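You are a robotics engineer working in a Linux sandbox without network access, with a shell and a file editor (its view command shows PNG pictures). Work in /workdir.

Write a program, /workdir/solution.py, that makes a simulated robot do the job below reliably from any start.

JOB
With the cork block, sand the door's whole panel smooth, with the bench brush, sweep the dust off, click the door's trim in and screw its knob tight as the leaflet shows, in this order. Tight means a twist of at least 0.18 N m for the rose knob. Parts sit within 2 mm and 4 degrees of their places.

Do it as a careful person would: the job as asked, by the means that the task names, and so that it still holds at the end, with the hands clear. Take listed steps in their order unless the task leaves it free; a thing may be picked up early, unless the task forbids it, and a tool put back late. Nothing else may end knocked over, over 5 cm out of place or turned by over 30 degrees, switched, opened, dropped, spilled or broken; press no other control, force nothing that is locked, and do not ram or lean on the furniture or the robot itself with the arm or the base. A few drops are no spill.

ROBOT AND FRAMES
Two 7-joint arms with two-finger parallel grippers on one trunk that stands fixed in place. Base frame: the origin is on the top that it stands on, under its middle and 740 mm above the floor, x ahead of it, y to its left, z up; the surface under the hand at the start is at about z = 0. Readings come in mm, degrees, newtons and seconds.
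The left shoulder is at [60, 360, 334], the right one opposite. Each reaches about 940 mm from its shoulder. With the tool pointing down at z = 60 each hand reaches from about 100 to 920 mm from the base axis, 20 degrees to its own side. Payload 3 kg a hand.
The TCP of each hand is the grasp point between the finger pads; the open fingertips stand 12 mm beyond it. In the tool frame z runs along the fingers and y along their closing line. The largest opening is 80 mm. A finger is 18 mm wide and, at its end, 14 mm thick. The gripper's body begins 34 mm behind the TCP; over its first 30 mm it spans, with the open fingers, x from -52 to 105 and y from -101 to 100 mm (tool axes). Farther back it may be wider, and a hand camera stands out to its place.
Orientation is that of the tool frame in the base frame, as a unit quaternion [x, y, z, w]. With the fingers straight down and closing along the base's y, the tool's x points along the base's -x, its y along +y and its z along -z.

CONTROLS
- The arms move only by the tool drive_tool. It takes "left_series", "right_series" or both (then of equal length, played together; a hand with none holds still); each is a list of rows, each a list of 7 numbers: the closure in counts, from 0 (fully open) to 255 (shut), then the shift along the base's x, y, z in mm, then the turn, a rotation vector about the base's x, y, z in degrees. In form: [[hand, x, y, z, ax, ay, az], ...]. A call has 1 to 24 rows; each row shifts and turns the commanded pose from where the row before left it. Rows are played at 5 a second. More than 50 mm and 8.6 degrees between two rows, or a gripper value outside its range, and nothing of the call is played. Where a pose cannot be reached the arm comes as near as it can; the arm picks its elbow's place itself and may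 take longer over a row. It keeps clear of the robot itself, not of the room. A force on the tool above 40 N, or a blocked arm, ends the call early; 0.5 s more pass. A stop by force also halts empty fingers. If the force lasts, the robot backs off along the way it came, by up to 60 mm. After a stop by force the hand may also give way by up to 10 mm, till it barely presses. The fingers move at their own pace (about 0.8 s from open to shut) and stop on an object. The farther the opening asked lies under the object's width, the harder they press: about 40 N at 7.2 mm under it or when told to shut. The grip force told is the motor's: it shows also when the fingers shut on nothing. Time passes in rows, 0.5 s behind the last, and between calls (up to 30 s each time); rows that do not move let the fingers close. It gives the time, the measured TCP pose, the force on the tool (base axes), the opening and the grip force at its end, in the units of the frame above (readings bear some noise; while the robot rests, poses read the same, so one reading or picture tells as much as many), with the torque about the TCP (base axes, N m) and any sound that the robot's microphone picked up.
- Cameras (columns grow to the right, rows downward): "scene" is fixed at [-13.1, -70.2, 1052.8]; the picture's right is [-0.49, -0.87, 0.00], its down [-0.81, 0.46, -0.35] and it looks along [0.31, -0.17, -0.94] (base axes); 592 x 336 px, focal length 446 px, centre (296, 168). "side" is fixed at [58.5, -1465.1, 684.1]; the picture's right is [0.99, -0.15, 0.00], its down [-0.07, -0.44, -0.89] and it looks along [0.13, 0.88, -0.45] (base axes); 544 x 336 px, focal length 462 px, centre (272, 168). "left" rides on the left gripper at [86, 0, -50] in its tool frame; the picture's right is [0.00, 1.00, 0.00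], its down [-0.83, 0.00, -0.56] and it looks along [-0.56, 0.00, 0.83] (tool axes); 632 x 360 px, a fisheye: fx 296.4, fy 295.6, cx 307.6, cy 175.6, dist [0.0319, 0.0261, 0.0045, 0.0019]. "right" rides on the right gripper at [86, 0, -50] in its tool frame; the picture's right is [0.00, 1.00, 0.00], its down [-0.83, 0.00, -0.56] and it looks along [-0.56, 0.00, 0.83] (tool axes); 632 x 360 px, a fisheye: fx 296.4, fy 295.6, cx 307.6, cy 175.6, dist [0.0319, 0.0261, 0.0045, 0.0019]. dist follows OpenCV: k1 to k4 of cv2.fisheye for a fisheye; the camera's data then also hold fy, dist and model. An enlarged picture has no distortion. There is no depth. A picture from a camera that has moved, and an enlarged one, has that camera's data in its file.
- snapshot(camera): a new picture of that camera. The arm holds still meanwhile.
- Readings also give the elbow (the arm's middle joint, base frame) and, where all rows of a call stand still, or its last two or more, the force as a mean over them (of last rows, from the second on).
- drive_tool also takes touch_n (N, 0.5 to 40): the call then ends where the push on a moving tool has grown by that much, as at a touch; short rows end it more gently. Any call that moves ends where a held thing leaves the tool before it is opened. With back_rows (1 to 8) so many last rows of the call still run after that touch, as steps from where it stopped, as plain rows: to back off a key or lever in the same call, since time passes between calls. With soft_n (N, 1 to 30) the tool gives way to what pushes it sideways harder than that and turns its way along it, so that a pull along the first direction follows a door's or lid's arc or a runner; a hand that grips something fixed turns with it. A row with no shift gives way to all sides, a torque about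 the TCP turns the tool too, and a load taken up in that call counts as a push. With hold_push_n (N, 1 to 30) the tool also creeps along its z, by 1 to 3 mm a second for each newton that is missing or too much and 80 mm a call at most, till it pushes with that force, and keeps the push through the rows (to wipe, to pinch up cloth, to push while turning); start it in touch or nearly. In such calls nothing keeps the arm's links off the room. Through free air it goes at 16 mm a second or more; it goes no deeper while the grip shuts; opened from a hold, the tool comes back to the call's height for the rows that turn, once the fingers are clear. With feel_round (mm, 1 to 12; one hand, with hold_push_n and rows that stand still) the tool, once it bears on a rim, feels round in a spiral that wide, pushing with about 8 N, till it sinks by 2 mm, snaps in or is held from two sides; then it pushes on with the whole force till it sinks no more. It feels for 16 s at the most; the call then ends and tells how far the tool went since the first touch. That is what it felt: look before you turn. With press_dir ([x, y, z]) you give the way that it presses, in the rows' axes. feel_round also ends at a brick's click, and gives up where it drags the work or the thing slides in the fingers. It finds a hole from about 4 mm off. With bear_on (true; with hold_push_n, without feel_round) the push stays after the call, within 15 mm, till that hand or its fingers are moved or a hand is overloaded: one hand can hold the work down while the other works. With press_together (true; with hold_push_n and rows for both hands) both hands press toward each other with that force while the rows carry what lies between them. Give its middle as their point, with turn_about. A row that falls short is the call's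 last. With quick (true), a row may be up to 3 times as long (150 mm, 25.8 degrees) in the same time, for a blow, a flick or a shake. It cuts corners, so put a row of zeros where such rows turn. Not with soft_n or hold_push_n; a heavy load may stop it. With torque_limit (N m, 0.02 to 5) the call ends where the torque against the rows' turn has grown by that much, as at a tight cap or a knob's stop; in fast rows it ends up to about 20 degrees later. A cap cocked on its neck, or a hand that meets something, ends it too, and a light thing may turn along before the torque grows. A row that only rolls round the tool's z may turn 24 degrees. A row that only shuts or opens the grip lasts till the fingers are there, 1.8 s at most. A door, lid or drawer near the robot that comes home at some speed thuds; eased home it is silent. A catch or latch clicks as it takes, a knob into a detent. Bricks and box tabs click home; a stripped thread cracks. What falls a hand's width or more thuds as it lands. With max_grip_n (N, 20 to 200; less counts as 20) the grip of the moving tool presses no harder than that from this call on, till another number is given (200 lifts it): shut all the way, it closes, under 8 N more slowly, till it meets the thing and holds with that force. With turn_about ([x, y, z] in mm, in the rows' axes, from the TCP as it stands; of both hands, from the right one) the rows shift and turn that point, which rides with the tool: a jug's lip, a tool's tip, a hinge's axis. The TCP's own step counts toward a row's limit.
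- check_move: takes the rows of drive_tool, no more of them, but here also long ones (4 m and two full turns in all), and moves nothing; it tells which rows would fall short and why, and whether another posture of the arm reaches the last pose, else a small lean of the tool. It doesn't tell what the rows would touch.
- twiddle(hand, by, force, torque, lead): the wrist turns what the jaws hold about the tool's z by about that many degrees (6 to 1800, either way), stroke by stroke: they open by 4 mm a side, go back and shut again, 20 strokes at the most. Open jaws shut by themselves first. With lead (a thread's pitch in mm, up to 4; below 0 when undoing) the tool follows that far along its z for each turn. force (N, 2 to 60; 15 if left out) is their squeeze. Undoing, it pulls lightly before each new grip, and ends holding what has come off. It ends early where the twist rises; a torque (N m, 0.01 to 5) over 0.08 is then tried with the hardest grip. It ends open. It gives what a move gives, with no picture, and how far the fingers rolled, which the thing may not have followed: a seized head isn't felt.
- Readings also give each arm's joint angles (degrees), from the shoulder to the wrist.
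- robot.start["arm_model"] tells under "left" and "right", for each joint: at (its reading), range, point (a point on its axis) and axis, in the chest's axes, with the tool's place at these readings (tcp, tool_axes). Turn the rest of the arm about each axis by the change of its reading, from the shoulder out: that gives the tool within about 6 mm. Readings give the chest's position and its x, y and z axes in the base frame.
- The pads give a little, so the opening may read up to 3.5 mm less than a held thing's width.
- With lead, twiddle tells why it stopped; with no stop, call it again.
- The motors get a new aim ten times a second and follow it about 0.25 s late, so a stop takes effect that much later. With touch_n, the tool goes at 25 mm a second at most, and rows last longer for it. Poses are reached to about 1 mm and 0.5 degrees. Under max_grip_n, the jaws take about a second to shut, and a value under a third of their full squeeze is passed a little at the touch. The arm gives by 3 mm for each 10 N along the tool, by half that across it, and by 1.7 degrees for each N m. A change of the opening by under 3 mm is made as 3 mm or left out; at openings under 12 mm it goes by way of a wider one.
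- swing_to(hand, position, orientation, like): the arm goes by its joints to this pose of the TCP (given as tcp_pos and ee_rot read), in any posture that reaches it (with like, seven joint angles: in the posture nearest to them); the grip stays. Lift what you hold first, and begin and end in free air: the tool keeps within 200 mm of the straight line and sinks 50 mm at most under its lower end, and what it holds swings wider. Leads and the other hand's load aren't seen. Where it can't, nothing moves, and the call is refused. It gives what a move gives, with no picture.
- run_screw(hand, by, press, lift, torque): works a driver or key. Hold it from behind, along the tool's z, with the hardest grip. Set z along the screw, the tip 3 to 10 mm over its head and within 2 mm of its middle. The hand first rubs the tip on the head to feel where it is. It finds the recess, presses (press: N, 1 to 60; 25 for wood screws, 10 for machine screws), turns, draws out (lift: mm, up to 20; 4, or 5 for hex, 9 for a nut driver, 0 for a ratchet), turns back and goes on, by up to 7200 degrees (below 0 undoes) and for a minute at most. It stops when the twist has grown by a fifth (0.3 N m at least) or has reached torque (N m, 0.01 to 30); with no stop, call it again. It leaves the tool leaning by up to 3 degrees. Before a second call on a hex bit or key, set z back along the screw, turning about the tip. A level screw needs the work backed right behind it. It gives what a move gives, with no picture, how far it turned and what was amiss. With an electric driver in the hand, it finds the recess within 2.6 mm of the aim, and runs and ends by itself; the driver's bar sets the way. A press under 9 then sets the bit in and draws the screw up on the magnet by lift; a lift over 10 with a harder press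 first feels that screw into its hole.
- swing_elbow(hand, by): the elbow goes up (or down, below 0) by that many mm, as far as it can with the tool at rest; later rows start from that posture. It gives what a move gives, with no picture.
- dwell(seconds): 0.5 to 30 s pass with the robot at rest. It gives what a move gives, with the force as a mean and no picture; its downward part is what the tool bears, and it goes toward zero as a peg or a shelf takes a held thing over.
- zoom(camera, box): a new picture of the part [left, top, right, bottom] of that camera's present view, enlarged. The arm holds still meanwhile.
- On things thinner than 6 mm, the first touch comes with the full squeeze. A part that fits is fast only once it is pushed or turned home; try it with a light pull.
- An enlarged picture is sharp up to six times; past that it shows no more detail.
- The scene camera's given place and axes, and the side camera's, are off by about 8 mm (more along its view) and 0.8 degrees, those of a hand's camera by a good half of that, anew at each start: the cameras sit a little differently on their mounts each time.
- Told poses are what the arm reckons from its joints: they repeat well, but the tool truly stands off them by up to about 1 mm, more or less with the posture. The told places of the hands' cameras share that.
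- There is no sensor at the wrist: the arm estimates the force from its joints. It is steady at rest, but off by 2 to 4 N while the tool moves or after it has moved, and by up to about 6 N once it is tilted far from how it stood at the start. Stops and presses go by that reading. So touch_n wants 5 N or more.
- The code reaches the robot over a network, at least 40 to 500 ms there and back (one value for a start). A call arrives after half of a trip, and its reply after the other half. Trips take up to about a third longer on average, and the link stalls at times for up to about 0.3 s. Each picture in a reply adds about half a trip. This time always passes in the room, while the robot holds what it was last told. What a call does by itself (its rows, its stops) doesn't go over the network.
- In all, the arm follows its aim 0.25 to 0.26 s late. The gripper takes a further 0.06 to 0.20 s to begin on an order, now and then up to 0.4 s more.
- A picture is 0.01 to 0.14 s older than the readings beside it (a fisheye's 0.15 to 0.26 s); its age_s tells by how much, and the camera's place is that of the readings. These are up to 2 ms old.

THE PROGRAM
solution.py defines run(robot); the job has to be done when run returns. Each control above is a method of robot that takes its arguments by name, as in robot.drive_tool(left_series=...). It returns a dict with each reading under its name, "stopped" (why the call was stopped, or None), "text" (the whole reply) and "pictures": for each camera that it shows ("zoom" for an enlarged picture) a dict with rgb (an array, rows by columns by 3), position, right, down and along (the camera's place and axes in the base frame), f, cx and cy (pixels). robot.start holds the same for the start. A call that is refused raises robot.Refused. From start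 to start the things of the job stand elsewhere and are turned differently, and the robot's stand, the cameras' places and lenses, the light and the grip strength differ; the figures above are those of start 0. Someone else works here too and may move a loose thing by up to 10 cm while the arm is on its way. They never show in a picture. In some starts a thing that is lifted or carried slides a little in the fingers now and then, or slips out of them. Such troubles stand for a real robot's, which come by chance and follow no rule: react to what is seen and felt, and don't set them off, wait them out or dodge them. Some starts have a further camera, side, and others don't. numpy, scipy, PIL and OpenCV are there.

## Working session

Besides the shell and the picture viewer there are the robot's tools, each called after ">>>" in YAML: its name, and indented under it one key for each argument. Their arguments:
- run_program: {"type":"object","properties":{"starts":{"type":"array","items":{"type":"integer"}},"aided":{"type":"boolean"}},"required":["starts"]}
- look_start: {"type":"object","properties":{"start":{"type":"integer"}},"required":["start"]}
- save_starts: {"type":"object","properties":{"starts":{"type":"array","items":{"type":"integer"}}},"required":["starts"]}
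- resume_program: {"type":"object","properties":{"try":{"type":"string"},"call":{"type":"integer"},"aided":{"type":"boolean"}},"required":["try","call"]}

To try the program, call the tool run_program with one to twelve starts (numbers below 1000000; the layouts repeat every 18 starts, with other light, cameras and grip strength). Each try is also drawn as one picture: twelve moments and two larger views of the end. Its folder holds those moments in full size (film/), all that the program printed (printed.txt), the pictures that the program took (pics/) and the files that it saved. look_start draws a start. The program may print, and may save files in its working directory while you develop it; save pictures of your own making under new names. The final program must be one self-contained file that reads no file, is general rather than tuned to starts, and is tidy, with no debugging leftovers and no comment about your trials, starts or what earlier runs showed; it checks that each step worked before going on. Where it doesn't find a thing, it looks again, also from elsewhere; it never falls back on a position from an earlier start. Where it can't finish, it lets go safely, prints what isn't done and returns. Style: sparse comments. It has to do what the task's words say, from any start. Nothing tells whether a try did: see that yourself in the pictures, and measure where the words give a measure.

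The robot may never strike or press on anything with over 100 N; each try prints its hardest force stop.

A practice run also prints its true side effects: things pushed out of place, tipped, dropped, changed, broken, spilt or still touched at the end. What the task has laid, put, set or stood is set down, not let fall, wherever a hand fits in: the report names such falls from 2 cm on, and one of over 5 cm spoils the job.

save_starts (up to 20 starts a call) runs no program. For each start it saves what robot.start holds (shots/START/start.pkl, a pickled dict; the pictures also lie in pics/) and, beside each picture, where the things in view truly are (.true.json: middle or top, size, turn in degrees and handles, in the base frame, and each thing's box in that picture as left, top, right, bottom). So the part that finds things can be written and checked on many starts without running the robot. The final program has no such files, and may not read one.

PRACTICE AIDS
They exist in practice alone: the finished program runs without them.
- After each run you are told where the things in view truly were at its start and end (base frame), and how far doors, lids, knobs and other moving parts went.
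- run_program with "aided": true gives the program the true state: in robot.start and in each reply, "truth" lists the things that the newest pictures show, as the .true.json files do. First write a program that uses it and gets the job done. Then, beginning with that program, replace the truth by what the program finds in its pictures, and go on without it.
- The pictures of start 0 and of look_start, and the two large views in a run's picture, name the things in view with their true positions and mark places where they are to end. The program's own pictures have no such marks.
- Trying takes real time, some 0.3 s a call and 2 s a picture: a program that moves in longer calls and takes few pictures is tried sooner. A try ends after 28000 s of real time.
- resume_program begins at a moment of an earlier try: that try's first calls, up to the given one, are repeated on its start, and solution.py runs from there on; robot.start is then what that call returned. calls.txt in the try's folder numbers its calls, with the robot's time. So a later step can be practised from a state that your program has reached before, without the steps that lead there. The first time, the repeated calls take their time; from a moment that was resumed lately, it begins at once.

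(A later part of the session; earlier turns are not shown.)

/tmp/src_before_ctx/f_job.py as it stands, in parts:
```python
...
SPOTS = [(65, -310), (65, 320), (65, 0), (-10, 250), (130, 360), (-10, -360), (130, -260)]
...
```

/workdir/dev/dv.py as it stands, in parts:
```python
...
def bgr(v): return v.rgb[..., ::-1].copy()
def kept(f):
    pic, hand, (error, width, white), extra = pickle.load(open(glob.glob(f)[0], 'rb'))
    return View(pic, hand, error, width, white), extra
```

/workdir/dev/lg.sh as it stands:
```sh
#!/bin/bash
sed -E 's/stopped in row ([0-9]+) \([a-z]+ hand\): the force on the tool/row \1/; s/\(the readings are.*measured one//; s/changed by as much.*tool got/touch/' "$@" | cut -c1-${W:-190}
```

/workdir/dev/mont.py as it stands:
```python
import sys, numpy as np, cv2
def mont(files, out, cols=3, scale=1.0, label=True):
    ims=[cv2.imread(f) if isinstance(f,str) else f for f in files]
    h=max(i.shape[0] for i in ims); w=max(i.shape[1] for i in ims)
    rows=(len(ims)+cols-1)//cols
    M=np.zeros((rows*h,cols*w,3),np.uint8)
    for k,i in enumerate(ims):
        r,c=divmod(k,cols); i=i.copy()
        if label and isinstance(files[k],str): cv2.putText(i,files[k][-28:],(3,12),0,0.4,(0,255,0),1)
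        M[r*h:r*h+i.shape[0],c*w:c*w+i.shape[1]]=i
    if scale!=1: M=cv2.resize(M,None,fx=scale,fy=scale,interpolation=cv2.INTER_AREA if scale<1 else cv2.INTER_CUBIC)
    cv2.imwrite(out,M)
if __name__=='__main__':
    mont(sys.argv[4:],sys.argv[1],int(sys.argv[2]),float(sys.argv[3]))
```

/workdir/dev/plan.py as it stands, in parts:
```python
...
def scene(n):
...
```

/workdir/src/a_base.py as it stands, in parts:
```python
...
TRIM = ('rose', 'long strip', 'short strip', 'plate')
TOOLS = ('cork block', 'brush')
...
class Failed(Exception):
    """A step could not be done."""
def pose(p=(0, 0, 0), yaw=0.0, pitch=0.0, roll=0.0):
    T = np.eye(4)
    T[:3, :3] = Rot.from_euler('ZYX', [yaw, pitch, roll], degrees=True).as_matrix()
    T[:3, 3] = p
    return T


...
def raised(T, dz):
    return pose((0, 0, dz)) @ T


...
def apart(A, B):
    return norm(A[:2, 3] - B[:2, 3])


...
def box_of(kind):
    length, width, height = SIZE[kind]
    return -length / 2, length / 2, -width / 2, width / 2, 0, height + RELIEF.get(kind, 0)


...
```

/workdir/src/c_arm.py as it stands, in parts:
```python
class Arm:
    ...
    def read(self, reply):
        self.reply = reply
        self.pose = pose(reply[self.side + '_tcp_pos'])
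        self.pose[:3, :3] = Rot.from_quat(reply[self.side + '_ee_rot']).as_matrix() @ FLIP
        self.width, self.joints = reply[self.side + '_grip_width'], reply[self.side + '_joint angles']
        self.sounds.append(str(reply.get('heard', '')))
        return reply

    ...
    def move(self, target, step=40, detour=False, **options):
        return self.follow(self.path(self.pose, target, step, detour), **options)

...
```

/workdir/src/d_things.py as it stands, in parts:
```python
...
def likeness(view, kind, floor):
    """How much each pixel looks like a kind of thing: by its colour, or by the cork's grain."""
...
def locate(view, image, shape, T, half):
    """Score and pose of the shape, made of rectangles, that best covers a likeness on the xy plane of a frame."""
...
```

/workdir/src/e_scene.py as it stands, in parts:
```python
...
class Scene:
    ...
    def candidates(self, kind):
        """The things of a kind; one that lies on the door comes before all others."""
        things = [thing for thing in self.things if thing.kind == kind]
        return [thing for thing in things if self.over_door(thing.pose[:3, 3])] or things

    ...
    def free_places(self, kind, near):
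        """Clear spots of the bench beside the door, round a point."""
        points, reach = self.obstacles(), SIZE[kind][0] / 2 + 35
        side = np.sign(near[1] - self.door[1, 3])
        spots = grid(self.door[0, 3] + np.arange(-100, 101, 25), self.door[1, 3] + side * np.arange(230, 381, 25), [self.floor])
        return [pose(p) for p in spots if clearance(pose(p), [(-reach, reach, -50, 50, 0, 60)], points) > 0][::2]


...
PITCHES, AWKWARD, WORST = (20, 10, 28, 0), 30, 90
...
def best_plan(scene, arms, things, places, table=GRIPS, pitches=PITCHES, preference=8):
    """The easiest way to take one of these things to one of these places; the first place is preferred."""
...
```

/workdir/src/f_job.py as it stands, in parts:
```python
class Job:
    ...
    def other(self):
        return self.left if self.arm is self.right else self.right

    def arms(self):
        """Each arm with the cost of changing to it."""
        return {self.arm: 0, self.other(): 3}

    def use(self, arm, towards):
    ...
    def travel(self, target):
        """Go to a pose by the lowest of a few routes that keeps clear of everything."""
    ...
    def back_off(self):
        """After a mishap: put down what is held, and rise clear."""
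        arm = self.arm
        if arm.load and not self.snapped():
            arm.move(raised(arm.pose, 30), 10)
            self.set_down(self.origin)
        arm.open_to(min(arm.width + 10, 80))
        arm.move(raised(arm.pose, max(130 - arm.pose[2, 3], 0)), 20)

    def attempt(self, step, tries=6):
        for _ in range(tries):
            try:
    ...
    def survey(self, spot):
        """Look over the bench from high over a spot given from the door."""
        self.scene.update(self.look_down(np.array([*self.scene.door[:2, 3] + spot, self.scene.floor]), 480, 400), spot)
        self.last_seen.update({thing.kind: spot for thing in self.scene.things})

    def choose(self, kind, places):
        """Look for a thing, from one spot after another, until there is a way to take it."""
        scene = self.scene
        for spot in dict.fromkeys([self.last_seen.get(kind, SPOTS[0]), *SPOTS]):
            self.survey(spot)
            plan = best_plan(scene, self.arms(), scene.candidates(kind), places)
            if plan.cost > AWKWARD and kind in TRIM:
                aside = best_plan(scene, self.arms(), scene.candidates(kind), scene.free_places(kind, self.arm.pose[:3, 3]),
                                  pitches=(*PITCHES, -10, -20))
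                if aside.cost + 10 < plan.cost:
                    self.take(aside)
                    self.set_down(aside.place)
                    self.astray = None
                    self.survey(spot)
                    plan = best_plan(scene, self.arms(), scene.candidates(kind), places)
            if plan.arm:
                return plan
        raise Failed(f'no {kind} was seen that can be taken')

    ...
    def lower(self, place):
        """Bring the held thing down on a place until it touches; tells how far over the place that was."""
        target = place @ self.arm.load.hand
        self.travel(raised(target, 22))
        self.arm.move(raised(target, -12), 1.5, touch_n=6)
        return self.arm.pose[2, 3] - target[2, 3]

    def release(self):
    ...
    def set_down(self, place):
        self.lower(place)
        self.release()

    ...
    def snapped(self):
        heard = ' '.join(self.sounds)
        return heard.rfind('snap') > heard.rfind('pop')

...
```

```bash
cd /workdir; for s in 7 13; do W=165 dev/lg.sh runs/037_start$s/log.txt | grep -v "swing\|press [12][05] \|settle\|SHORT\|heard snap\|took" | awk '/score/{printf "%s ", $2; next} {print}' | sed -E 's/ F\[[^]]*\]//; s/ q\[.*//' ; echo; done
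```

```text
== call 0 t0 g
door [ 334.21 -283.86   29.98] [ 0.13  0.08 -0.11] [-1.4   1.12  4.43 -0.49  0.02 -0.22] [ 3.57  3.35 -3.8   0.14 -0.12  0.38]
#### drop rose (330, -130, 60) 0 0
plan rose right cost 2 at [464. 134.  -0.] -30 grip [ 0.  0. 18.] [90. 20.] 48 to [ 330. -130.] 0
== call 58 t122 retrieve rose
0.90 0.75 0.89 0.76   seek rose [ 326.7 -119.5   23.7] 85 upright
     truth ([327.0, -120.0, 34.0], -105.0, 0)
  picked up [ 8.  0. 18.] [ 0. 20.] dz -0.2 r t162 p[ 327.7 -111.4   67.1] a[85.1 20.2 -0. ] w29.1
  lowered -0.3 r t169 p[ 359.9 -276.2   47.8] a[90.3 20.2  0.1] w29.1
0.97 0.77 0.97 0.77   seek rose [ 359.2 -282.8   29.9] 90 upright
     truth ([360.0, -284.0, 40.0], -90.0, 0)
== call 88 t186 (('rose', -74, 112, 0),)
plan rose right cost 10 at [ 359. -284.   30.] 1 grip [ 0.  0. 18.] [ 0. 20.] 48 to [ 260. -172.] 0
    sight part [-0.02  0.38  0.63] [-0.22  0.03  0.08] mouth [ 0.49  0.85 -0.11] [-0.05  0.    0.  ]
    sink True 2.7 r t226 p[ 260.7 -171.3   44.6] a[ 0.3 20.1 -0.1] w28.9
   STOP row 2 passed its limit at 40 N  r t237 p[ 256.7 -170.1   59.7] a[ 0.  20.1 -0.6] w0.0
True
#### drop long strip (350, -110, 60) 0 0
plan long strip right cost 7 at [317. -37.  -0.] 4 grip [ 0.  0. 18.] [ 0. 20.] 24 to [ 350. -110.] 50
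== call 131 t275 retrieve long strip
0.75 0.89   seek long strip [337.3 -31.2  -0. ] 0 not upright
     truth ([338.0, -30.0, 7.0], 0.0, 90)
  picked up [ 0.  0. 18.] [ 0. 20.] dz -0.5 r t312 p[337.1 -31.6  42.7] a[ 0.4 19.9  0.2] w15.3
  lowered 0.3 r t321 p[ 358.5 -283.1   48.1] a[90.5 20.   0.1] w15.3
0.90 0.90   seek long strip [ 359.2 -283.8   29.9] 91 not upright
     truth ([359.0, -283.0, 37.0], 91.0, 90)
  picked up [35.  0. 16.] [0. 0.] dz 0.8 r t357 p[ 359.  -249.    70.8] a[91.2 -0.1  0.1] w15.1
  lowered 1.4 l t400 p[ 358.7 -249.4   47.3] a[-88.7  -0.2  -0.1] w13.0
0.93 0.94   seek long strip [ 358.2 -284.8   29.9] 91 upright
     truth ([359.0, -285.0, 38.0], -89.0, 0)
== call 193 t428 (('long strip', -74, 0, -90),)
plan long strip left cost 14 at [ 357. -285.   30.] -89 grip [-30.   0.  17.] [ 0. 10.] 32 to [ 260. -284.] -90
    sight part [-1.08 -0.3   0.32] [ 0.14  0.38 -0.02] mouth [-0.88  0.96  0.01] [-0.25  0.02  0.  ]
    sink True 3.3 l t490 p[ 261.8 -253.8   43.7] a[-90.2   9.5   0.1] w13.0
True
#### drop long strip (330, -300, 75) -50 0
   note ['left hand out of reach, approached as far as the arm can: row 8 (row 8: the arm would meet the other arm; short by 22.0 mm and 0.0 degrees)']
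plan long strip right cost 18 at [363. -79.  -0.] -1 grip [ 0.  0. 19.] [ 0. 28.] 24 to [ 330. -300.] 90
   note ["right hand out of reach, approached as far as the arm can: row 6 (row 6: the arm would meet the robot's body; short by 0.0 mm and 5.0 degrees)"]
   note ["right hand out of reach, approached as far as the arm can: row 1 (row 1: the arm would meet the robot's body; short by 10.0 mm and 0.0 degrees)"]
   note ["right hand out of reach, approached as far as the arm can: row 1 (row 1: the arm would meet the robot's body; short by 20.0 mm and 0.0 degrees)"]
== call 253 t563 retrieve long strip
0.89 0.90   seek long strip [ 373.5 -271.6   29.9] 106 not upright
     truth ([374.0, -272.0, 37.0], 106.0, 90)
  picked up [35.  0. 16.] [0. 0.] dz 0.6 r t600 p[ 363.4 -237.9   70.8] a[106.4  -0.2  -0.1] w15.1
  lowered 1.4 l t644 p[ 364.3 -237.7   47.3] a[-74.2  -0.1  -0.1] w13.0
0.94 0.95   seek long strip [ 373.9 -273.8   29.9] 106 upright
     truth ([374.0, -274.0, 38.0], -74.0, 0)
== call 296 t670 (('long strip', 74, 0, -90),)
plan long strip right cost 13 at [ 373. -274.   30.] -74 grip [15. -0. 18.] [180.  20.] 32 to [ 408. -284.] -90
    sight part [ 0.19 -0.26  0.93] [-0.15  0.06 -0.08] mouth [-0.01  0.45  0.04] [ 0.01 -0.01  0.01]
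    sink True 2.8 r t724 p[ 409.  -298.2   44.6] a[90.3 20.2 -0.1] w13.0
True
#### drop short strip (290, -200, 60) 0 0
plan short strip right cost 2 at [275.  24.  -0.] 2 grip [ 0.  0. 18.] [ 0. 20.] 32 to [ 290. -200.] 20
== call 349 t779 retrieve short strip
0.73 0.78   seek short strip [ 291.3 -200.2   29.9] 36 upright
     truth ([292.0, -201.0, 45.0], -54.0, 10)
  picked up [20.  0. 18.] [ 0. 20.] dz -0.2 r t808 p[ 307.4 -188.4   73. ] a[36.1 20.  -0.1] w13.2
  lowered 0.7 r t816 p[ 360.3 -263.8   48.7] a[90.4 20.3  0.1] w13.2
0.96 0.96   seek short strip [ 360.2 -284.8   29.9] 90 upright
     truth ([360.0, -285.0, 38.0], 0.0, 0)
== call 375 t834 (('short strip', 0, -112, 0),)
plan short strip right cost 18 at [ 359. -284.   30.] -90 grip [ 0.  0. 18.] [180.  20.] 32 to [ 334. -396.] -180
    sight part [ 0.28 -0.27  0.77] [ 0.09 -0.39 -0.03] mouth [-0.23 -0.47  0.01] [ 0.   -0.01 -0.01]
    sink True 3.2 r t884 p[ 334.8 -395.4   44.8] a[-0.1 19.5 -0.4] w13.0
True

== call 0 t0 g
door [ 334.9  -283.63   30.  ] [-0.14  0.04  0.05] [-0.42 -2.1   5.78  0.44  0.11 -0.24] [-2.95 -1.2   4.03 -0.06  0.32 -0.43]
== call 34 t52 (('plate', 0, -163, 0),)
plan plate right cost 2 at [ 493. -677.    0.] -6 grip [ 0.  0. 17.] [ 0. 10.] 46 to [ 335. -447.] -0
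    sight part [-0.14  0.2   0.62] [-0.19 -0.29 -0.03] mouth [ 0.57 -0.09  0.22] [-0.02 -0.01 -0.  ]
   STOP row 10 passed its limit at 40 N  r t97 p[ 334.8 -446.9   43.6] a[ 0.2 10.2  0.1] w27.0
    sink True 2.4 r t97 p[ 334.8 -446.9   43.6] a[ 0.2 10.2  0.1] w27.0
    press 12  r t105 p[ 328.5 -446.8   49.5] a[-0.2 10.2 -0. ] w0.0
True
#### drop knob (330, -300, 45) 0 -15
plan knob right cost 4 at [ 527. -487.    8.] 0 grip [ 0.  0. 44.] [-60.  28.] 49 to [ 330. -300.] 0
== call 85 t144 retrieve knob
0.81 0.88   seek knob [ 280.4 -208.3   30.1] -54 not upright
     truth ([273.0, -198.0, 41.0], -106.0, 63)
  picked up [ 0.  0. 17.] [ 0. 28.] dz -0.1 r t169 p[ 280.5 -208.1   71.4] a[-54.2  27.9   0. ] w29.7
  lowered 0.1 r t178 p[ 360.6 -283.4   46.8] a[90.1 28.2  0.2] w29.7
0.92 0.93   seek knob [ 360.9 -282.7   30. ] 90 not upright
     truth ([361.0, -295.0, 42.0], 34.0, 68)
  picked up [ 0.  0. 16.] [ 0. 43.] dz 0.3 r t212 p[ 361.4 -283.3   71.9] a[89.8 43.  -0.1] w29.7
  lowered 12.0 r t216 p[ 360.3 -288.5   57.4] a[89.8 21.1  0.2] w29.7
    sink True 11.4 r t232 p[ 335.7 -446.1   63.1] a[ 60.  -24.9  -0.3] w29.7
True
([335.0, -447.0, 49.0], 32.0, 0)
#### drop brush (330, -260, 70) 45 0
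plan brush right cost 2 at [ 405. -580.    0.] 26 grip [ 0.  0. 41.] [ 0. 20.] 54 to [ 330. -260.] 0
== call 153 t273 retrieve brush
0.57 0.66   seek brush [ 308.6 -220.7   30.1] 2 upright
     truth ([310.0, -220.0, 55.0], 3.0, 0)
  picked up [ 0.  0. 28.] [ 0. 20.] dz 0.1 r t298 p[ 308.9 -221.4   83.7] a[ 2.1 20.3  0.1] w35.4
  lowered 0.3 r t306 p[ 360.1 -283.6   58.7] a[90.1 19.8 -0.1] w35.4
0.67 0.63   seek brush [ 360.9 -284.7   30. ] 90 upright
     truth ([360.0, -283.0, 55.0], 90.0, 0)
== call 181 t320 step
plan brush left cost 6 at [ 362. -283.   30.] -90 grip [ 0.  0. 40.] [ 0. 10.] 54 to [ 335. -284.] -0
   note ['left hand out of reach, approached as far as the arm can: row 5 (row 5: the arm is stretched; short by 10.0 mm and 4.0 degrees)']
   note ['left hand out of reach, approached as far as the arm can: row 7 (row 7: the arm is stretched; short by 4.0 mm and 1.0 degrees)']
   note ['left hand out of reach, approached as far as the arm can: row 3 (row 3: the arm is stretched; short by 3.0 mm and 1.0 degrees)']
   note ['left hand out of reach, approached as far as the arm can: row 7 (row 7: the arm is stretched; short by 4.0 mm and 1.0 degrees)']
   note ['left hand out of reach, approached as far as the arm can: row 11 (row 11: the arm is stretched; short by 4.0 mm and 1.0 degrees)']
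   note ['left hand out of reach, approached as far as the arm can: row 3 (row 3: the arm is stretched; short by 4.0 mm and 1.0 degrees)']
   note ['left hand out of reach, approached as far as the arm can: row 3 (row 3: the arm is stretched; short by 3.0 mm and 1.0 degrees)']
   note ['left hand out of reach, approached as far as the arm can: row 3 (row 3: the arm is stretched; short by 4.0 mm and 1.0 degrees)']
  lowered 52.1 l t370 p[ 363.6 -353.4   91.9] a[-51.6   8.9  -0.3] w35.7
True
#### drop cork block (200, -400, 60) 0 0
   note ['left hand out of reach, approached as far as the arm can: row 2 (row 2: the arm is stretched; short by 23.0 mm and 0.0 degrees)']
```

```bash
cd /workdir; python3 - <<'EOF'
def sub(f, a, b):
    s = open(f).read(); assert a in s, (f, a); open(f, 'w').write(s.replace(a, b))
f='src/f_job.py'
sub(f,'''            arm.move(raised(arm.pose, 30), 10)
            self.set_down(self.origin)
''','''            with suppress(Failed):
                arm.move(raised(arm.pose, 30), 10)
                self.lower(self.origin)
        if arm.load and not self.snapped():
            arm.move(raised(arm.pose, -arm.pose[2, 3]), 2, touch_n=6)
''') if 0 else None
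sub(f,'''        if arm.load and not self.snapped():
            arm.move(raised(arm.pose, 30), 10)
            self.set_down(self.origin)
''','''        if arm.load and not self.snapped():
            try:
                arm.move(raised(arm.pose, 30), 10)
                self.lower(self.origin)
            except Failed:
                if arm.load:
                    arm.move(raised(arm.pose, -arm.pose[2, 3]), 2, touch_n=6)
''')
sub(f,'''        self.travel(raised(target, 22))
''','''        self.travel(raised(target, 22))
        if apart(self.arm.pose, target) > 15:
            raise Failed('the arm does not reach its place')
''')
sub(f,'''        scene = self.scene
        for spot in dict.fromkeys([self.last_seen.get(kind, SPOTS[0]), *SPOTS]):
            self.survey(spot)
            plan = best_plan(scene, self.arms(), scene.candidates(kind), places)
            if plan.cost > AWKWARD and kind in TRIM:
                aside = best_plan(scene, self.arms(), scene.candidates(kind), scene.free_places(kind, self.arm.pose[:3, 3]),
                                  pitches=(*PITCHES, -10, -20))
''','''        scene = self.scene

        def plan_for(places, **options):
            return best_plan(scene, self.arms(kind), scene.candidates(kind), places, **options)
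        for spot in dict.fromkeys([self.last_seen.get(kind, SPOTS[0]), *SPOTS]):
            self.survey(spot)
            plan = plan_for(places)
            if plan.cost > AWKWARD and kind in TRIM:
                aside = plan_for(scene.free_places(kind, self.arm.pose[:3, 3]), pitches=(*PITCHES, -10, -20))
''')
sub(f,'''                    plan = best_plan(scene, self.arms(), scene.candidates(kind), places)
''','''                    plan = plan_for(places)
''')
sub(f,'''    def arms(self):
        """Each arm with the cost of changing to it."""
        return {self.arm: 0, self.other(): 3}
''','''    def arms(self, kind=None):
        """The arms that may take a thing, each with the cost of changing to it; a tool has to get back to its place."""
        arms = {self.arm: 0, self.other(): 3}
        if kind in TOOLS and kind in self.homes:
            return {min(arms, key=lambda arm: norm(self.homes[kind][:3, 3] - arm.shoulder)): 0}
        return arms
''')
EOF
cat > /tmp/k.py <<'EOF'
exec(open('/workdir/dev/dv.py').read())
ims=[]
fs=sorted(glob.glob('runs/037_start13/*.pkl')); fs=[f for f in fs if 'state' not in f]
print([f[17:-4] for f in fs[-16:]])
for f in fs:
    n=int(f[17:20])
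    if 23<=n<=28:
        v,ex=kept(f); im=likeness(v,'brush',30); b=bgr(v)
        print(f[17:],'%.2f'%locate(v,im,[box_of('brush')[:4]],pose((340,-270,77)),150)[0])
        ims.append((b,cv2.cvtColor((im*255).astype(np.uint8),cv2.COLOR_GRAY2BGR)))
mont([r[k] for k in range(2) for r in ims],'dev/m1.png',len(ims),0.38)
EOF
python3 /tmp/k.py
```

```text
['019_look', '020_survey', '021_take', '022_look', '023_look', '024_look', '025_look', '026_survey', '027_take', '028_survey', '029_survey', '030_survey', '031_survey', '032_survey', '033_survey', '034_survey']
023_look.pkl 0.68
024_look.pkl 0.66
025_look.pkl 0.65
026_survey.pkl 0.62
027_take.pkl 0.83
028_survey.pkl 0.74
```

View /workdir/dev/m1.png

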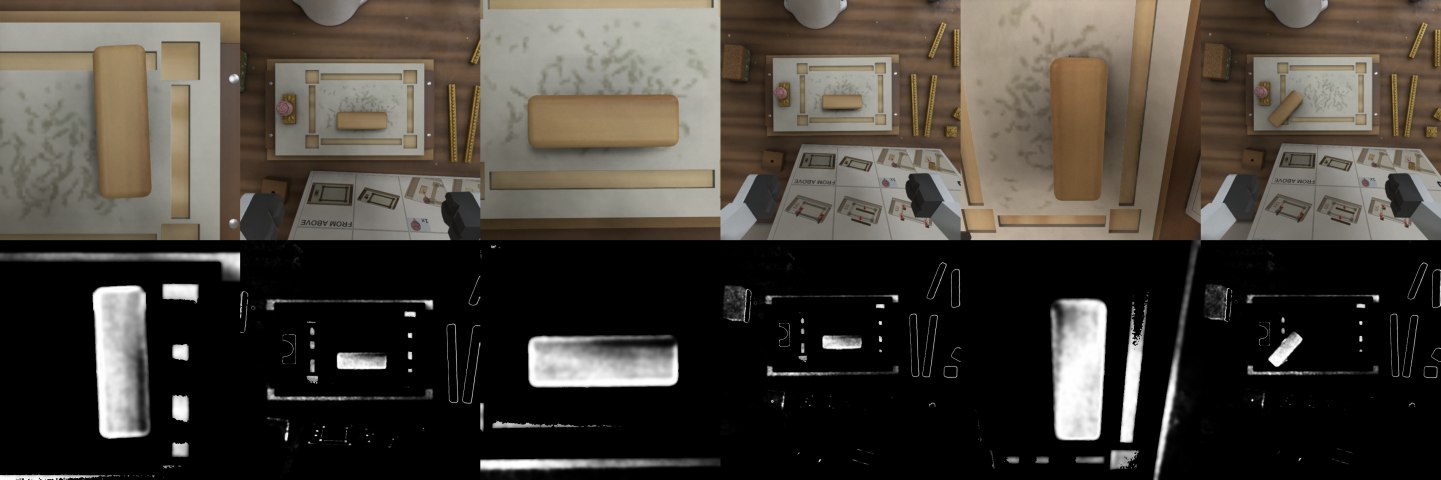

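```bash
cd /workdir; ls; wc -l src/*.py dev/*.py; cat dev/build.sh; ls runs | tail -12
```

```text
dev
pics
runs
shots
solution.py
src
start0
  108 src/a_base.py
  168 src/b_view.py
  150 src/c_arm.py
  178 src/d_things.py
  145 src/e_scene.py
  494 src/f_job.py
   59 dev/ba.py
   28 dev/drop.py
   24 dev/dv.py
   12 dev/exp1.py
    8 dev/exp2.py
   14 dev/exp3.py
   55 dev/exp4.py
   37 dev/exp5.py
   31 dev/exp6.py
    8 dev/exp7.py
   27 dev/exp8.py
   61 dev/kin.py
   51 dev/lib0.py
   22 dev/meas.py
   14 dev/mont.py
   29 dev/plan.py
  117 dev/tail.py
   14 dev/vis.py
 1854 total
#!/bin/bash
cd /workdir; cat src/[a-y]_*.py "$@" > solution.py; python3 -c "import ast;ast.parse(open('solution.py').read())"
027_start35
028_start21
029_start21
030_start21
031_start21
032_start21
033_start21
034_start21
035_start21
036_start21
037_start13
037_start7
```

```bash
cd /workdir; cat src/a_base.py src/b_view.py src/c_arm.py
```

```text
"""Sand and sweep the door's panel, click its trim in and screw its knob on.

Poses are 4x4 matrices in the base frame (mm, degrees). A hand's frame has its origin at the TCP,
z up out of the wrist, y along the closing line and x pointing away from the hand's camera.
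"""
from collections import namedtuple
from contextlib import suppress
from functools import partial
from itertools import product

import cv2
import numpy as np
from numpy.linalg import inv, norm
from scipy.ndimage import gaussian_filter1d, map_coordinates
from scipy.optimize import least_squares
from scipy.spatial.transform import Rotation as Rot

# Length, width and height of each kind of thing; its frame lies in the middle of its underside.
SIZE = {'rose': (30, 30, 12), 'long strip': (184, 14, 12), 'short strip': (108, 14, 12), 'plate': (66, 28, 10),
        'cork block': (96, 54, 40), 'brush': (104, 36, 50), 'knob': (31, 31, 50), 'holder': (56, 56, 26)}
TRIM = ('rose', 'long strip', 'short strip', 'plate')
TOOLS = ('cork block', 'brush')
RELIEF = {'rose': 8, 'long strip': 4, 'short strip': 4, 'plate': 1}
# Outlines from above, made of rectangles, of the things that aren't plain boxes; a top that lies sideways points along x.
OUTLINES = {'rose': [[(-15, 15, -15, 15)], [(-9, 3, -15, 15), (2, 6, -11, 11), (5, 9, -7, 7)]],
            'knob': [[(-11, 8, -15.5, 15.5), (7, 12, -11, 11), (-22, -10, -8, 8)]]}
HEAD_RADIUS, HEAD_HEIGHT, STUD_LENGTH, KNOB_LEAN, TWIST = 15.5, 39, 18, 68, 0.3
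# The door's frame lies on the middle of its panel; the knob's end is towards -y.
DOOR, PANEL, HOLE = (-105, 105, -196, 144), (52.5, 90), (0, -163)
JIG = [(-120, 120, -224, 172, -30, -18), (-90, 90, -221, 169, -18, -6), (*DOOR, -18, 0)]
DOOR_HEIGHT, POCKET_DEPTH, PLAY = 30, 5, 1.25
POCKETS = ([('rose', x, y, 0) for y in (-112, 112) for x in (-74, 74)]
           + [('long strip', x, 0, -90) for x in (-74, 74)]
           + [('short strip', 0, y, 0) for y in (-112, 112)] + [('plate', *HOLE, 0)])
FLIP = np.diag([-1.0, 1.0, -1.0])
MOUNT = np.array([[0, 0.8275, 0.5614, -86], [1, 0, 0, 0], [0, 0.5614, -0.8275, 50], [0, 0, 0, 1]])
FINGERTIP = 12
HAND_BOXES = [(-20, 20, -103, 103, 34, 125), (20, 54, -18, 18, 46, 88), (-108, -20, -15, 15, 50, 100),
              (-50, 50, -90, 90, 115, 160), (-50, 50, -50, 50, 160, 290)]
FOLDED, STRETCHED = 232, 680
ELBOW_INWARD = np.array([108, 80, -85, 20, 90, 0, -55])
HIGH, CLOSE_UP, MEETING = 360, 110, (470, 0, 260)
# Where the bench is looked at, from the door: on its right, on its left, over it, and then elsewhere.
SPOTS = [(65, -310), (65, 320), (65, 0), (-10, 250), (130, 360), (-10, -360), (130, -260)]

Thing = namedtuple('Thing', 'kind pose')


class Failed(Exception):
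    """A step could not be done."""


def pose(p=(0, 0, 0), yaw=0.0, pitch=0.0, roll=0.0):
    T = np.eye(4)
    T[:3, :3] = Rot.from_euler('ZYX', [yaw, pitch, roll], degrees=True).as_matrix()
    T[:3, 3] = p
    return T


def nudge(v):
    return pose(v[:3], *v[3:6])


def angles(T):
    return Rot.from_matrix(T[:3, :3]).as_euler('ZYX', degrees=True)


def carry(T, points):
    return np.asarray(points, float) @ T[:3, :3].T + T[:3, 3]


def raised(T, dz):
    return pose((0, 0, dz)) @ T


def wrap(angle, period=360):
    return (angle + period / 2) % period - period / 2


def apart(A, B):
    return norm(A[:2, 3] - B[:2, 3])


def corners(x0, x1, y0, y1, z0, z1):
    return np.array(list(product((x0, x1), (y0, y1), (z0, z1))), float)


def seat(pocket):
    """Frame of a pocket's mouth in the door's frame."""
    return pose((pocket[1], pocket[2], 0), pocket[3])


def box_of(kind):
    length, width, height = SIZE[kind]
    return -length / 2, length / 2, -width / 2, width / 2, 0, height + RELIEF.get(kind, 0)


def block(size):
    return corners(-size[0] / 2, size[0] / 2, -size[1] / 2, size[1] / 2, 0, size[2])


def grid(*axes):
    return np.stack(np.meshgrid(*axes), -1).reshape(-1, len(axes)).astype(float)


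def finger_boxes(width):
    return [(-x, x, *sorted((side * (width / 2 + near), side * (width / 2 + far))), low, high) for side in (-1, 1)
            for x, near, far, low, high in ((9, 0, 14, -FINGERTIP, 8), (11, 2, 20, 8, 16), (11, 7, 26, 16, 35))]


class View:
    """A picture from a hand's camera, with the mounting error of that camera taken out."""

    def __init__(self, picture, hand, error, width, white):
        self.picture, self.rgb, self.hand = picture, picture['rgb'], hand.copy()
        axes = np.stack([picture[k] for k in ('right', 'down', 'along')], 1)
        self.hand[:3, :3] = Rot.from_matrix(axes @ MOUNT[:3, :3].T).as_matrix()
        self.frame = self.hand @ MOUNT @ nudge(error)
        self.eye = self.frame[:3, 3]
        self.blue = self.rgb[..., 2].astype(np.float32)
        self.logs = np.log(cv2.GaussianBlur(self.rgb.astype(np.float32), (0, 0), 1) + 4) - np.float32(white)
        red, self.light, blue = np.moveaxis(self.logs, -1, 0)
        # Bench and door have no yellowness; gold has much of it and the pink knob less than none.
        self.yellow, self.warm = 2 * self.light - red - blue, red - blue
        self.gold = np.clip(self.yellow, 0, 0.5) * 2 * (red > self.light)
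        self.hidden = np.zeros(self.blue.shape, bool)
        for box in finger_boxes(width) + [(-20, 20, -103, 103, 34, 50)]:
            self.hidden |= self.cover(carry(self.hand, corners(*box)), 6)

    def project(self, points):
        c = self.picture
        x, y, z = np.moveaxis(carry(inv(self.frame), points), -1, 0)
        if 'dist' in c:
            r = np.hypot(x, y) + 1e-9
            t = np.arctan2(r, z)
            scale = t * np.polyval([*c['dist'][::-1], 1], t * t) / r
        else:
            scale = 1 / np.maximum(z, 1e-3)
        return np.stack([c['cx'] + c['f'] * scale * x, c['cy'] + c.get('fy', c['f']) * scale * y], -1)

    def ground(self, uv, z):
        """Where the rays through pixels of an enlarged picture meet the height z."""
        c = self.picture
        rays = np.c_[(np.reshape(uv, (-1, 2)) - (c['cx'], c['cy'])) / c['f'], np.ones(np.size(uv) // 2)] @ self.frame[:3, :3].T
        return self.eye + rays * ((z - self.eye[2]) / rays[:, 2:])

    def cover(self, points, grow=0):
        """The pixels that the hull of these points covers."""
        hull = cv2.convexHull(np.clip(self.project(points), -1e4, 1e4).round().astype(np.int32))
        mask = cv2.fillConvexPoly(np.zeros(self.blue.shape, np.uint8), hull, 1)
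        return (cv2.polylines(mask, [hull], True, 1, 2 * grow) if grow else mask) > 0

    def inside(self, uv, margin=0):
        return ((uv > margin) & (uv < np.array(self.rgb.shape[1::-1]) - 1 - margin)).all(-1)

    def flat(self, image, frame, half, step):
        """The image laid onto the xy plane of a frame; rows run along y and columns along x."""
        x, y = np.meshgrid(*[np.arange(-round(h / step), round(h / step) + 1) * step for h in half])
        uv = self.project(carry(frame, np.stack([x, y, 0 * x], -1))).astype(np.float32)
        return cv2.remap(image, uv[..., 0], uv[..., 1], cv2.INTER_LINEAR)

    def edges(self, image, lines, reach):
        """Where the image rises most steeply across each model line, within reach mm of it."""
        points, tangents, outward = lines
        uv = self.project(points)
        along = self.project(points + tangents) - uv
        along /= norm(along, axis=1)[:, None]
        across = along[:, ::-1] * [-1, 1]
        across *= np.sign(((self.project(points + outward) - uv) * across).sum(1))[:, None]
        per_mm = self.picture['f'] / norm(points - self.eye, axis=1)
        span = np.maximum(reach * per_mm, 4)
        offsets = np.linspace(-1, 1, 61) * span[:, None]
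        at = (uv[:, None, None] + offsets[..., None, None] * across[:, None, None]
              + np.arange(-3, 4)[:, None] * along[:, None, None])
        profile = map_coordinates(image, [at[..., 1], at[..., 0]], order=1).mean(2)
        slope = gaussian_filter1d(profile, 2, axis=1, order=1)
        peak = np.clip((slope * np.hamming(121)[30:91]).argmax(1), 1, 59)
        before, top, after = (slope[np.arange(len(peak)), peak + k] for k in (-1, 0, 1))
        shift = np.clip(0.5 * (before - after) / np.minimum(before - 2 * top + after, -1e-9), -1, 1)
        found = uv + across * ((peak + shift - 30) * span / 30)[:, None]
        free = self.inside(uv, span[:, None] + 4) & (map_coordinates(self.hidden, (uv.T[::-1] + found.T[::-1]) / 2, order=0) == 0)
        good = free & (peak > 2) & (peak < 58) & (top > 0.25 * np.percentile(top * free, 90))
        return found, across / per_mm[:, None], good, free

    def misfit(self, points, seen):
        found, across, good, _ = seen
        return ((self.project(points) - found) * across).sum(1) * good


def place_lines(T, lines):
    return carry(T, lines[0]), lines[1] @ T[:3, :3].T, lines[2] @ T[:3, :3].T


def side_lines(x0, x1, y0, y1, sign, gap):
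    """Points along a rectangle with its tangents and normals."""
    rows = []
    for a, b in (((x0, y0), (x1, y0)), ((x1, y0), (x1, y1)), ((x1, y1), (x0, y1)), ((x0, y1), (x0, y0))):
        a, b = np.array([*a, 0.0]), np.array([*b, 0.0])
        length = norm(b - a)
        t = (b - a) / length
        rows += [(a + s * t, t, sign * np.cross(t, (0, 0, 1))) for s in np.linspace(2.5, length - 2.5, int(length / gap) + 3)]
    return tuple(np.array(rows).transpose(1, 0, 2))


def pocket_lines(pocket, gap):
    length, width = (np.array(SIZE[pocket[0]][:2]) + PLAY) / 2
    return place_lines(seat(pocket), side_lines(-length, length, -width, width, 1, gap))


def join(all_lines):
    return tuple(np.concatenate(column) for column in zip(*all_lines))


def match(view, image, template, frame, half, step, yaws, method=cv2.TM_CCOEFF_NORMED):
    """Best score and pose of a template on the xy plane of a frame."""
    flat = view.flat(image, frame, (half, half), step)
    middle = (len(flat) - 1) / 2
    best = (-np.inf, None)
    for yaw in yaws:
        turned = cv2.warpAffine(flat, cv2.getRotationMatrix2D((middle, middle), yaw, 1), flat.shape[::-1])
        _, score, _, at = cv2.minMaxLoc(cv2.matchTemplate(turned, template, method))
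        if score > best[0]:
            x, y = (np.array(at) + (np.array(template.shape[::-1]) - 1) / 2 - middle) * step
            best = (score, frame @ pose(yaw=yaw) @ pose((x, y, 0)))
    return best


def door_template(step):
    x, y = np.meshgrid(np.arange(-120, 121, step), np.arange(-210, 211, step))
    template = ((x > DOOR[0]) & (x < DOOR[1]) & (y > DOOR[2]) & (y < DOOR[3])).astype(np.float32)
    for pocket in POCKETS:
        local = carry(inv(seat(pocket)), np.stack([x, y, 0 * x], -1))
        template[(abs(local[..., :2]) < np.array(SIZE[pocket[0]][:2]) / 2).all(-1)] = 0.3
    return template


def fit_pose(view, stages, lines_at, start, sigma):
    """Move a model until its lines lie on the edges of each (image, reach); gives its pose and the edges that agree."""
    v = np.zeros(6)
    for image, reach in stages:
        lines = lines_at(carry(inv(start @ nudge(v)), view.eye))
        seen = view.edges(image, place_lines(start @ nudge(v), lines), reach)

        def residuals(v):
            off = view.misfit(carry(start @ nudge(v), lines[0]), seen) * 5 / reach
            return np.r_[np.sign(off) * np.sqrt(np.log1p(off ** 2)), 2 * v / sigma]
        v = least_squares(residuals, v, x_scale=np.minimum(sigma, 1), max_nfev=20).x
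    found, across, good, free = seen
    return start @ nudge(v), (found, across, good & (abs(residuals(v)[:-6]) < 1.15), free)


def agreement(seen):
    return seen[2].sum() / max(seen[3].sum(), 8)


def calibrate(views, door, firmness):
    """The door's pose and the camera's mounting error, from several views of the empty pockets."""
    lines = join([pocket_lines(pocket, 12) for pocket in POCKETS])
    sights = []
    for view in views:
        _, rough = match(view, view.blue, door_template(2), door, 250, 2, (-3, -1, 1, 3))
        _, seen = fit_pose(view, product([view.blue], (7, 5, 3, 2, 1.2)), lambda _: lines, rough, (30, 30, 30, 5, 3, 3))
        if agreement(seen) > 0.6:
            sights.append((view, seen))
    if len(sights) < 3:
        raise Failed('the door could not be measured')

    def residuals(v):
        points = carry(door @ nudge(v[6:12]), lines[0])
        out = [v[:6] * 0.01, v[6:12] * np.maximum(firmness, (0, 0, 3, 0, 3, 3)), v[12:] * np.tile([1, 1, 1, 8, 8, 8], len(sights))]
        for (view, seen), sag in zip(sights, v[12:].reshape(-1, 6)):
            view.frame = view.hand @ MOUNT @ nudge(v[:6]) @ nudge(sag)
            out.append(view.misfit(points, seen))
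        return np.concatenate(out)
    v = least_squares(residuals, np.zeros(12 + 6 * len(sights)), max_nfev=20).x
    return door @ nudge(v[6:12]), v[:6]


class Arm:
    def __init__(self, robot, side, sounds):
        self.robot, self.side, self.sounds = robot, side, sounds
        self.shoulder = np.add(robot.start['arm_model'][side]['point'][1], robot.start['chest position'])
        self.outward = np.sign(self.shoulder[1])
        self.rest = pose((self.shoulder[0] + 280, self.shoulder[1] + 260 * self.outward, HIGH), 30 * self.outward, 20)
        self.error, self.white = np.zeros(6), np.zeros(3)
        self.closure, self.load = 0, None
        self.read(robot.start)

    def read(self, reply):
        self.reply = reply
        self.pose = pose(reply[self.side + '_tcp_pos'])
        self.pose[:3, :3] = Rot.from_quat(reply[self.side + '_ee_rot']).as_matrix() @ FLIP
        self.width, self.joints = reply[self.side + '_grip_width'], reply[self.side + '_joint angles']
        self.sounds.append(str(reply.get('heard', '')))
        return reply

    def bearing(self, p):
        return np.degrees(np.arctan2(p[1] - self.shoulder[1], p[0] - self.shoulder[0]))

    def stretch(self, T):
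        """Distance from shoulder to wrist with the elbow up, and the hand's twist off the arm's plane."""
        x, y, z = (carry(T, (0, 0, 207)) - self.shoulder) @ T[:3, :3]
        return np.hypot(np.hypot(x, y) - 88, z), np.degrees(np.arctan2(y, x))

    def strain(self, T):
        distance, twist = self.stretch(T)
        return max(FOLDED - distance, 0) / 2 + max(distance - STRETCHED, 0) * 2 + max(abs(twist) - 100, 0) + abs(twist) / 40

    def unfolded(self, T):
        """The pose, pushed away from the shoulder as far as the elbow needs."""
        outward = pose(carry(pose(yaw=self.bearing(T[:3, 3])), (2, 0, 0)))
        while self.stretch(T)[0] < FOLDED:
            T = outward @ T
        return T

    def path(self, start, target, step=40, detour=False):
        """Poses on the straight way to a target; with detour, bowed round the space too near the shoulder."""
        ends = np.array([[*T[:3, 3], *angles(T)] for T in (start, target)])
        for end in ends:
            end[3] = self.bearing(end) + wrap(end[3] - self.bearing(end))
        change = ends[1] - ends[0]
        count = int(max(norm(change[:3]) / step, norm(change[3:]) / 7.5)) + 1
        poses = [nudge(v) for v in np.linspace(*ends, count + 1)[1:-1]]
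        return [self.unfolded(T) if detour else T for T in poses] + [target]

    def play(self, rows, **options):
        """Play rows; tells whether one of the options ended them, and fails on any other stop."""
        series = [[self.closure, *map(float, row)] for row in rows]
        for i in range(0, len(series), 24):
            stopped = self.read(self.robot.drive_tool(**{self.side + '_series': series[i:i + 24]}, **options))['stopped']
            if self.load and self.width < self.load.width - 5:
                kind, self.load = self.load.kind, None
                raise Failed(f'the {kind} slipped out of the fingers')
            if stopped and not options:
                raise Failed(stopped)
            if stopped:
                return True
        return False

    def follow(self, poses, **options):
        rows = []
        for a, b in zip([self.pose] + poses, poses):
            row = np.r_[b[:3, 3] - a[:3, 3], Rot.from_matrix(b[:3, :3] @ a[:3, :3].T).as_rotvec(degrees=True)]
            parts = int(max(norm(row[:3]) / 49, norm(row[3:]) / 8.5)) + 1
            rows += [row / parts] * parts
        return self.play(rows + [np.zeros(6)], **options)

    def move(self, target, step=40, detour=False, **options):
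        return self.follow(self.path(self.pose, target, step, detour), **options)

    def creep(self, poses):
        if self.follow(poses, touch_n=14):
            raise Failed('the hand met something')

    def swing(self, T, swivel):
        """High in free air: go to a pose with the elbow up (0) or swung inward (1)."""
        turn = -self.outward * self.bearing(T[:3, 3])
        like = np.array([turn, -10, 0, 140, 0, 70, turn + self.outward * angles(T)[0]]) + swivel * ELBOW_INWARD
        self.read(self.robot.swing_to(hand=self.side, position=T[:3, 3].tolist(), like=like.tolist(),
                                      orientation=Rot.from_matrix(T[:3, :3] @ FLIP).as_quat().tolist()))

    def face(self, p):
        """From rest, turn about the shoulder towards a point; on a straight way the elbow would roll over."""
        by = self.bearing(p) - self.bearing(self.rest[:3, 3])
        self.swing(pose(self.shoulder, by) @ pose(-self.shoulder) @ self.rest, 0)

    def straighten(self, T):
        """Swing back to the usual posture if the way here has rolled the elbow or the wrist over."""
        if abs(self.joints[2]) > 30 or abs(self.joints[4]) > 120 or apart(self.pose, T) > 20:
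            with suppress(self.robot.Refused):
                self.swing(T, 0)

    def roll(self, by, **options):
        count = int(abs(by) / 24) + 1
        return self.play([(0, 0, 0, 0, 0, by / count)] * count, **options)

    def settle(self, target, points, tolerance):
        """Hop down onto a pose until these points of the hand stand there; the joints stick in small side steps."""
        for hop in range(8):
            self.creep([raised(target, 7), raised(target, 7), raised(target, 3), target])
            miss = norm((carry(self.pose, points) - carry(target, points))[:, :2], axis=1).max()
            if miss < tolerance + 0.04 * hop:
                return
        if miss > 2:
            raise Failed('the arm does not reach its place')

    def press(self, force, count, **options):
        return self.play(np.zeros((count, 6)), hold_push_n=force, press_dir=[0, 0, -1], **options)

    def sink(self, target, depth, enough, radii):
        """Lower the held thing into an opening, feeling round for it if need be; tells whether it went in."""
        self.move(raised(target, -depth), 0.7, touch_n=9)
        for radius in radii:
            if target[2, 3] - self.pose[2, 3] < enough + 1:
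                self.press(9, 3, feel_round=radius)
        return target[2, 3] - self.pose[2, 3] >= enough

    def tighten(self, torque):
        reply = self.read(self.robot.twiddle(hand=self.side, by=60, force=15, torque=torque, lead=1))
        return 'torque asked for' in (reply['stopped'] or '')

    def open_to(self, width, **options):
        self.load = None
        self.closure = int(np.clip(255 * (1 - width / 80), 0, 255))
        self.play([np.zeros(6)], **options)

    def aim(self, point, distance, yaw, pitch):
        """The hand's pose from which its camera looks at a point."""
        T = pose(yaw=yaw, pitch=pitch)
        T[:3, 3] = point - carry(T @ MOUNT, (0, 0, distance))
        return self.unfolded(T)

    def snapshot(self):
        return View(self.robot.snapshot(camera=self.side)['pictures'][self.side], self.pose, self.error, self.width, self.white)

    def zoom(self, points):
        """An enlarged picture that takes in these points."""
        lens = self.robot.start['pictures'][self.side]
        view = View(lens, self.pose, self.error, self.width, self.white)
        view.frame = self.pose @ MOUNT @ nudge(self.error)
        uv = view.project(points)
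        size = np.array(lens['rgb'].shape[1::-1])
        half = np.clip(np.ptp(uv, axis=0).max() / 2, 50, size.min() / 2)
        middle = np.clip((uv.min(0) + uv.max(0)) / 2, half, size - half)
        reply = self.robot.zoom(camera=self.side, box=[int(v) for v in (*(middle - half), *(middle + half))])
        return View(reply['pictures']['zoom'], self.pose, self.error, self.width, self.white)
```

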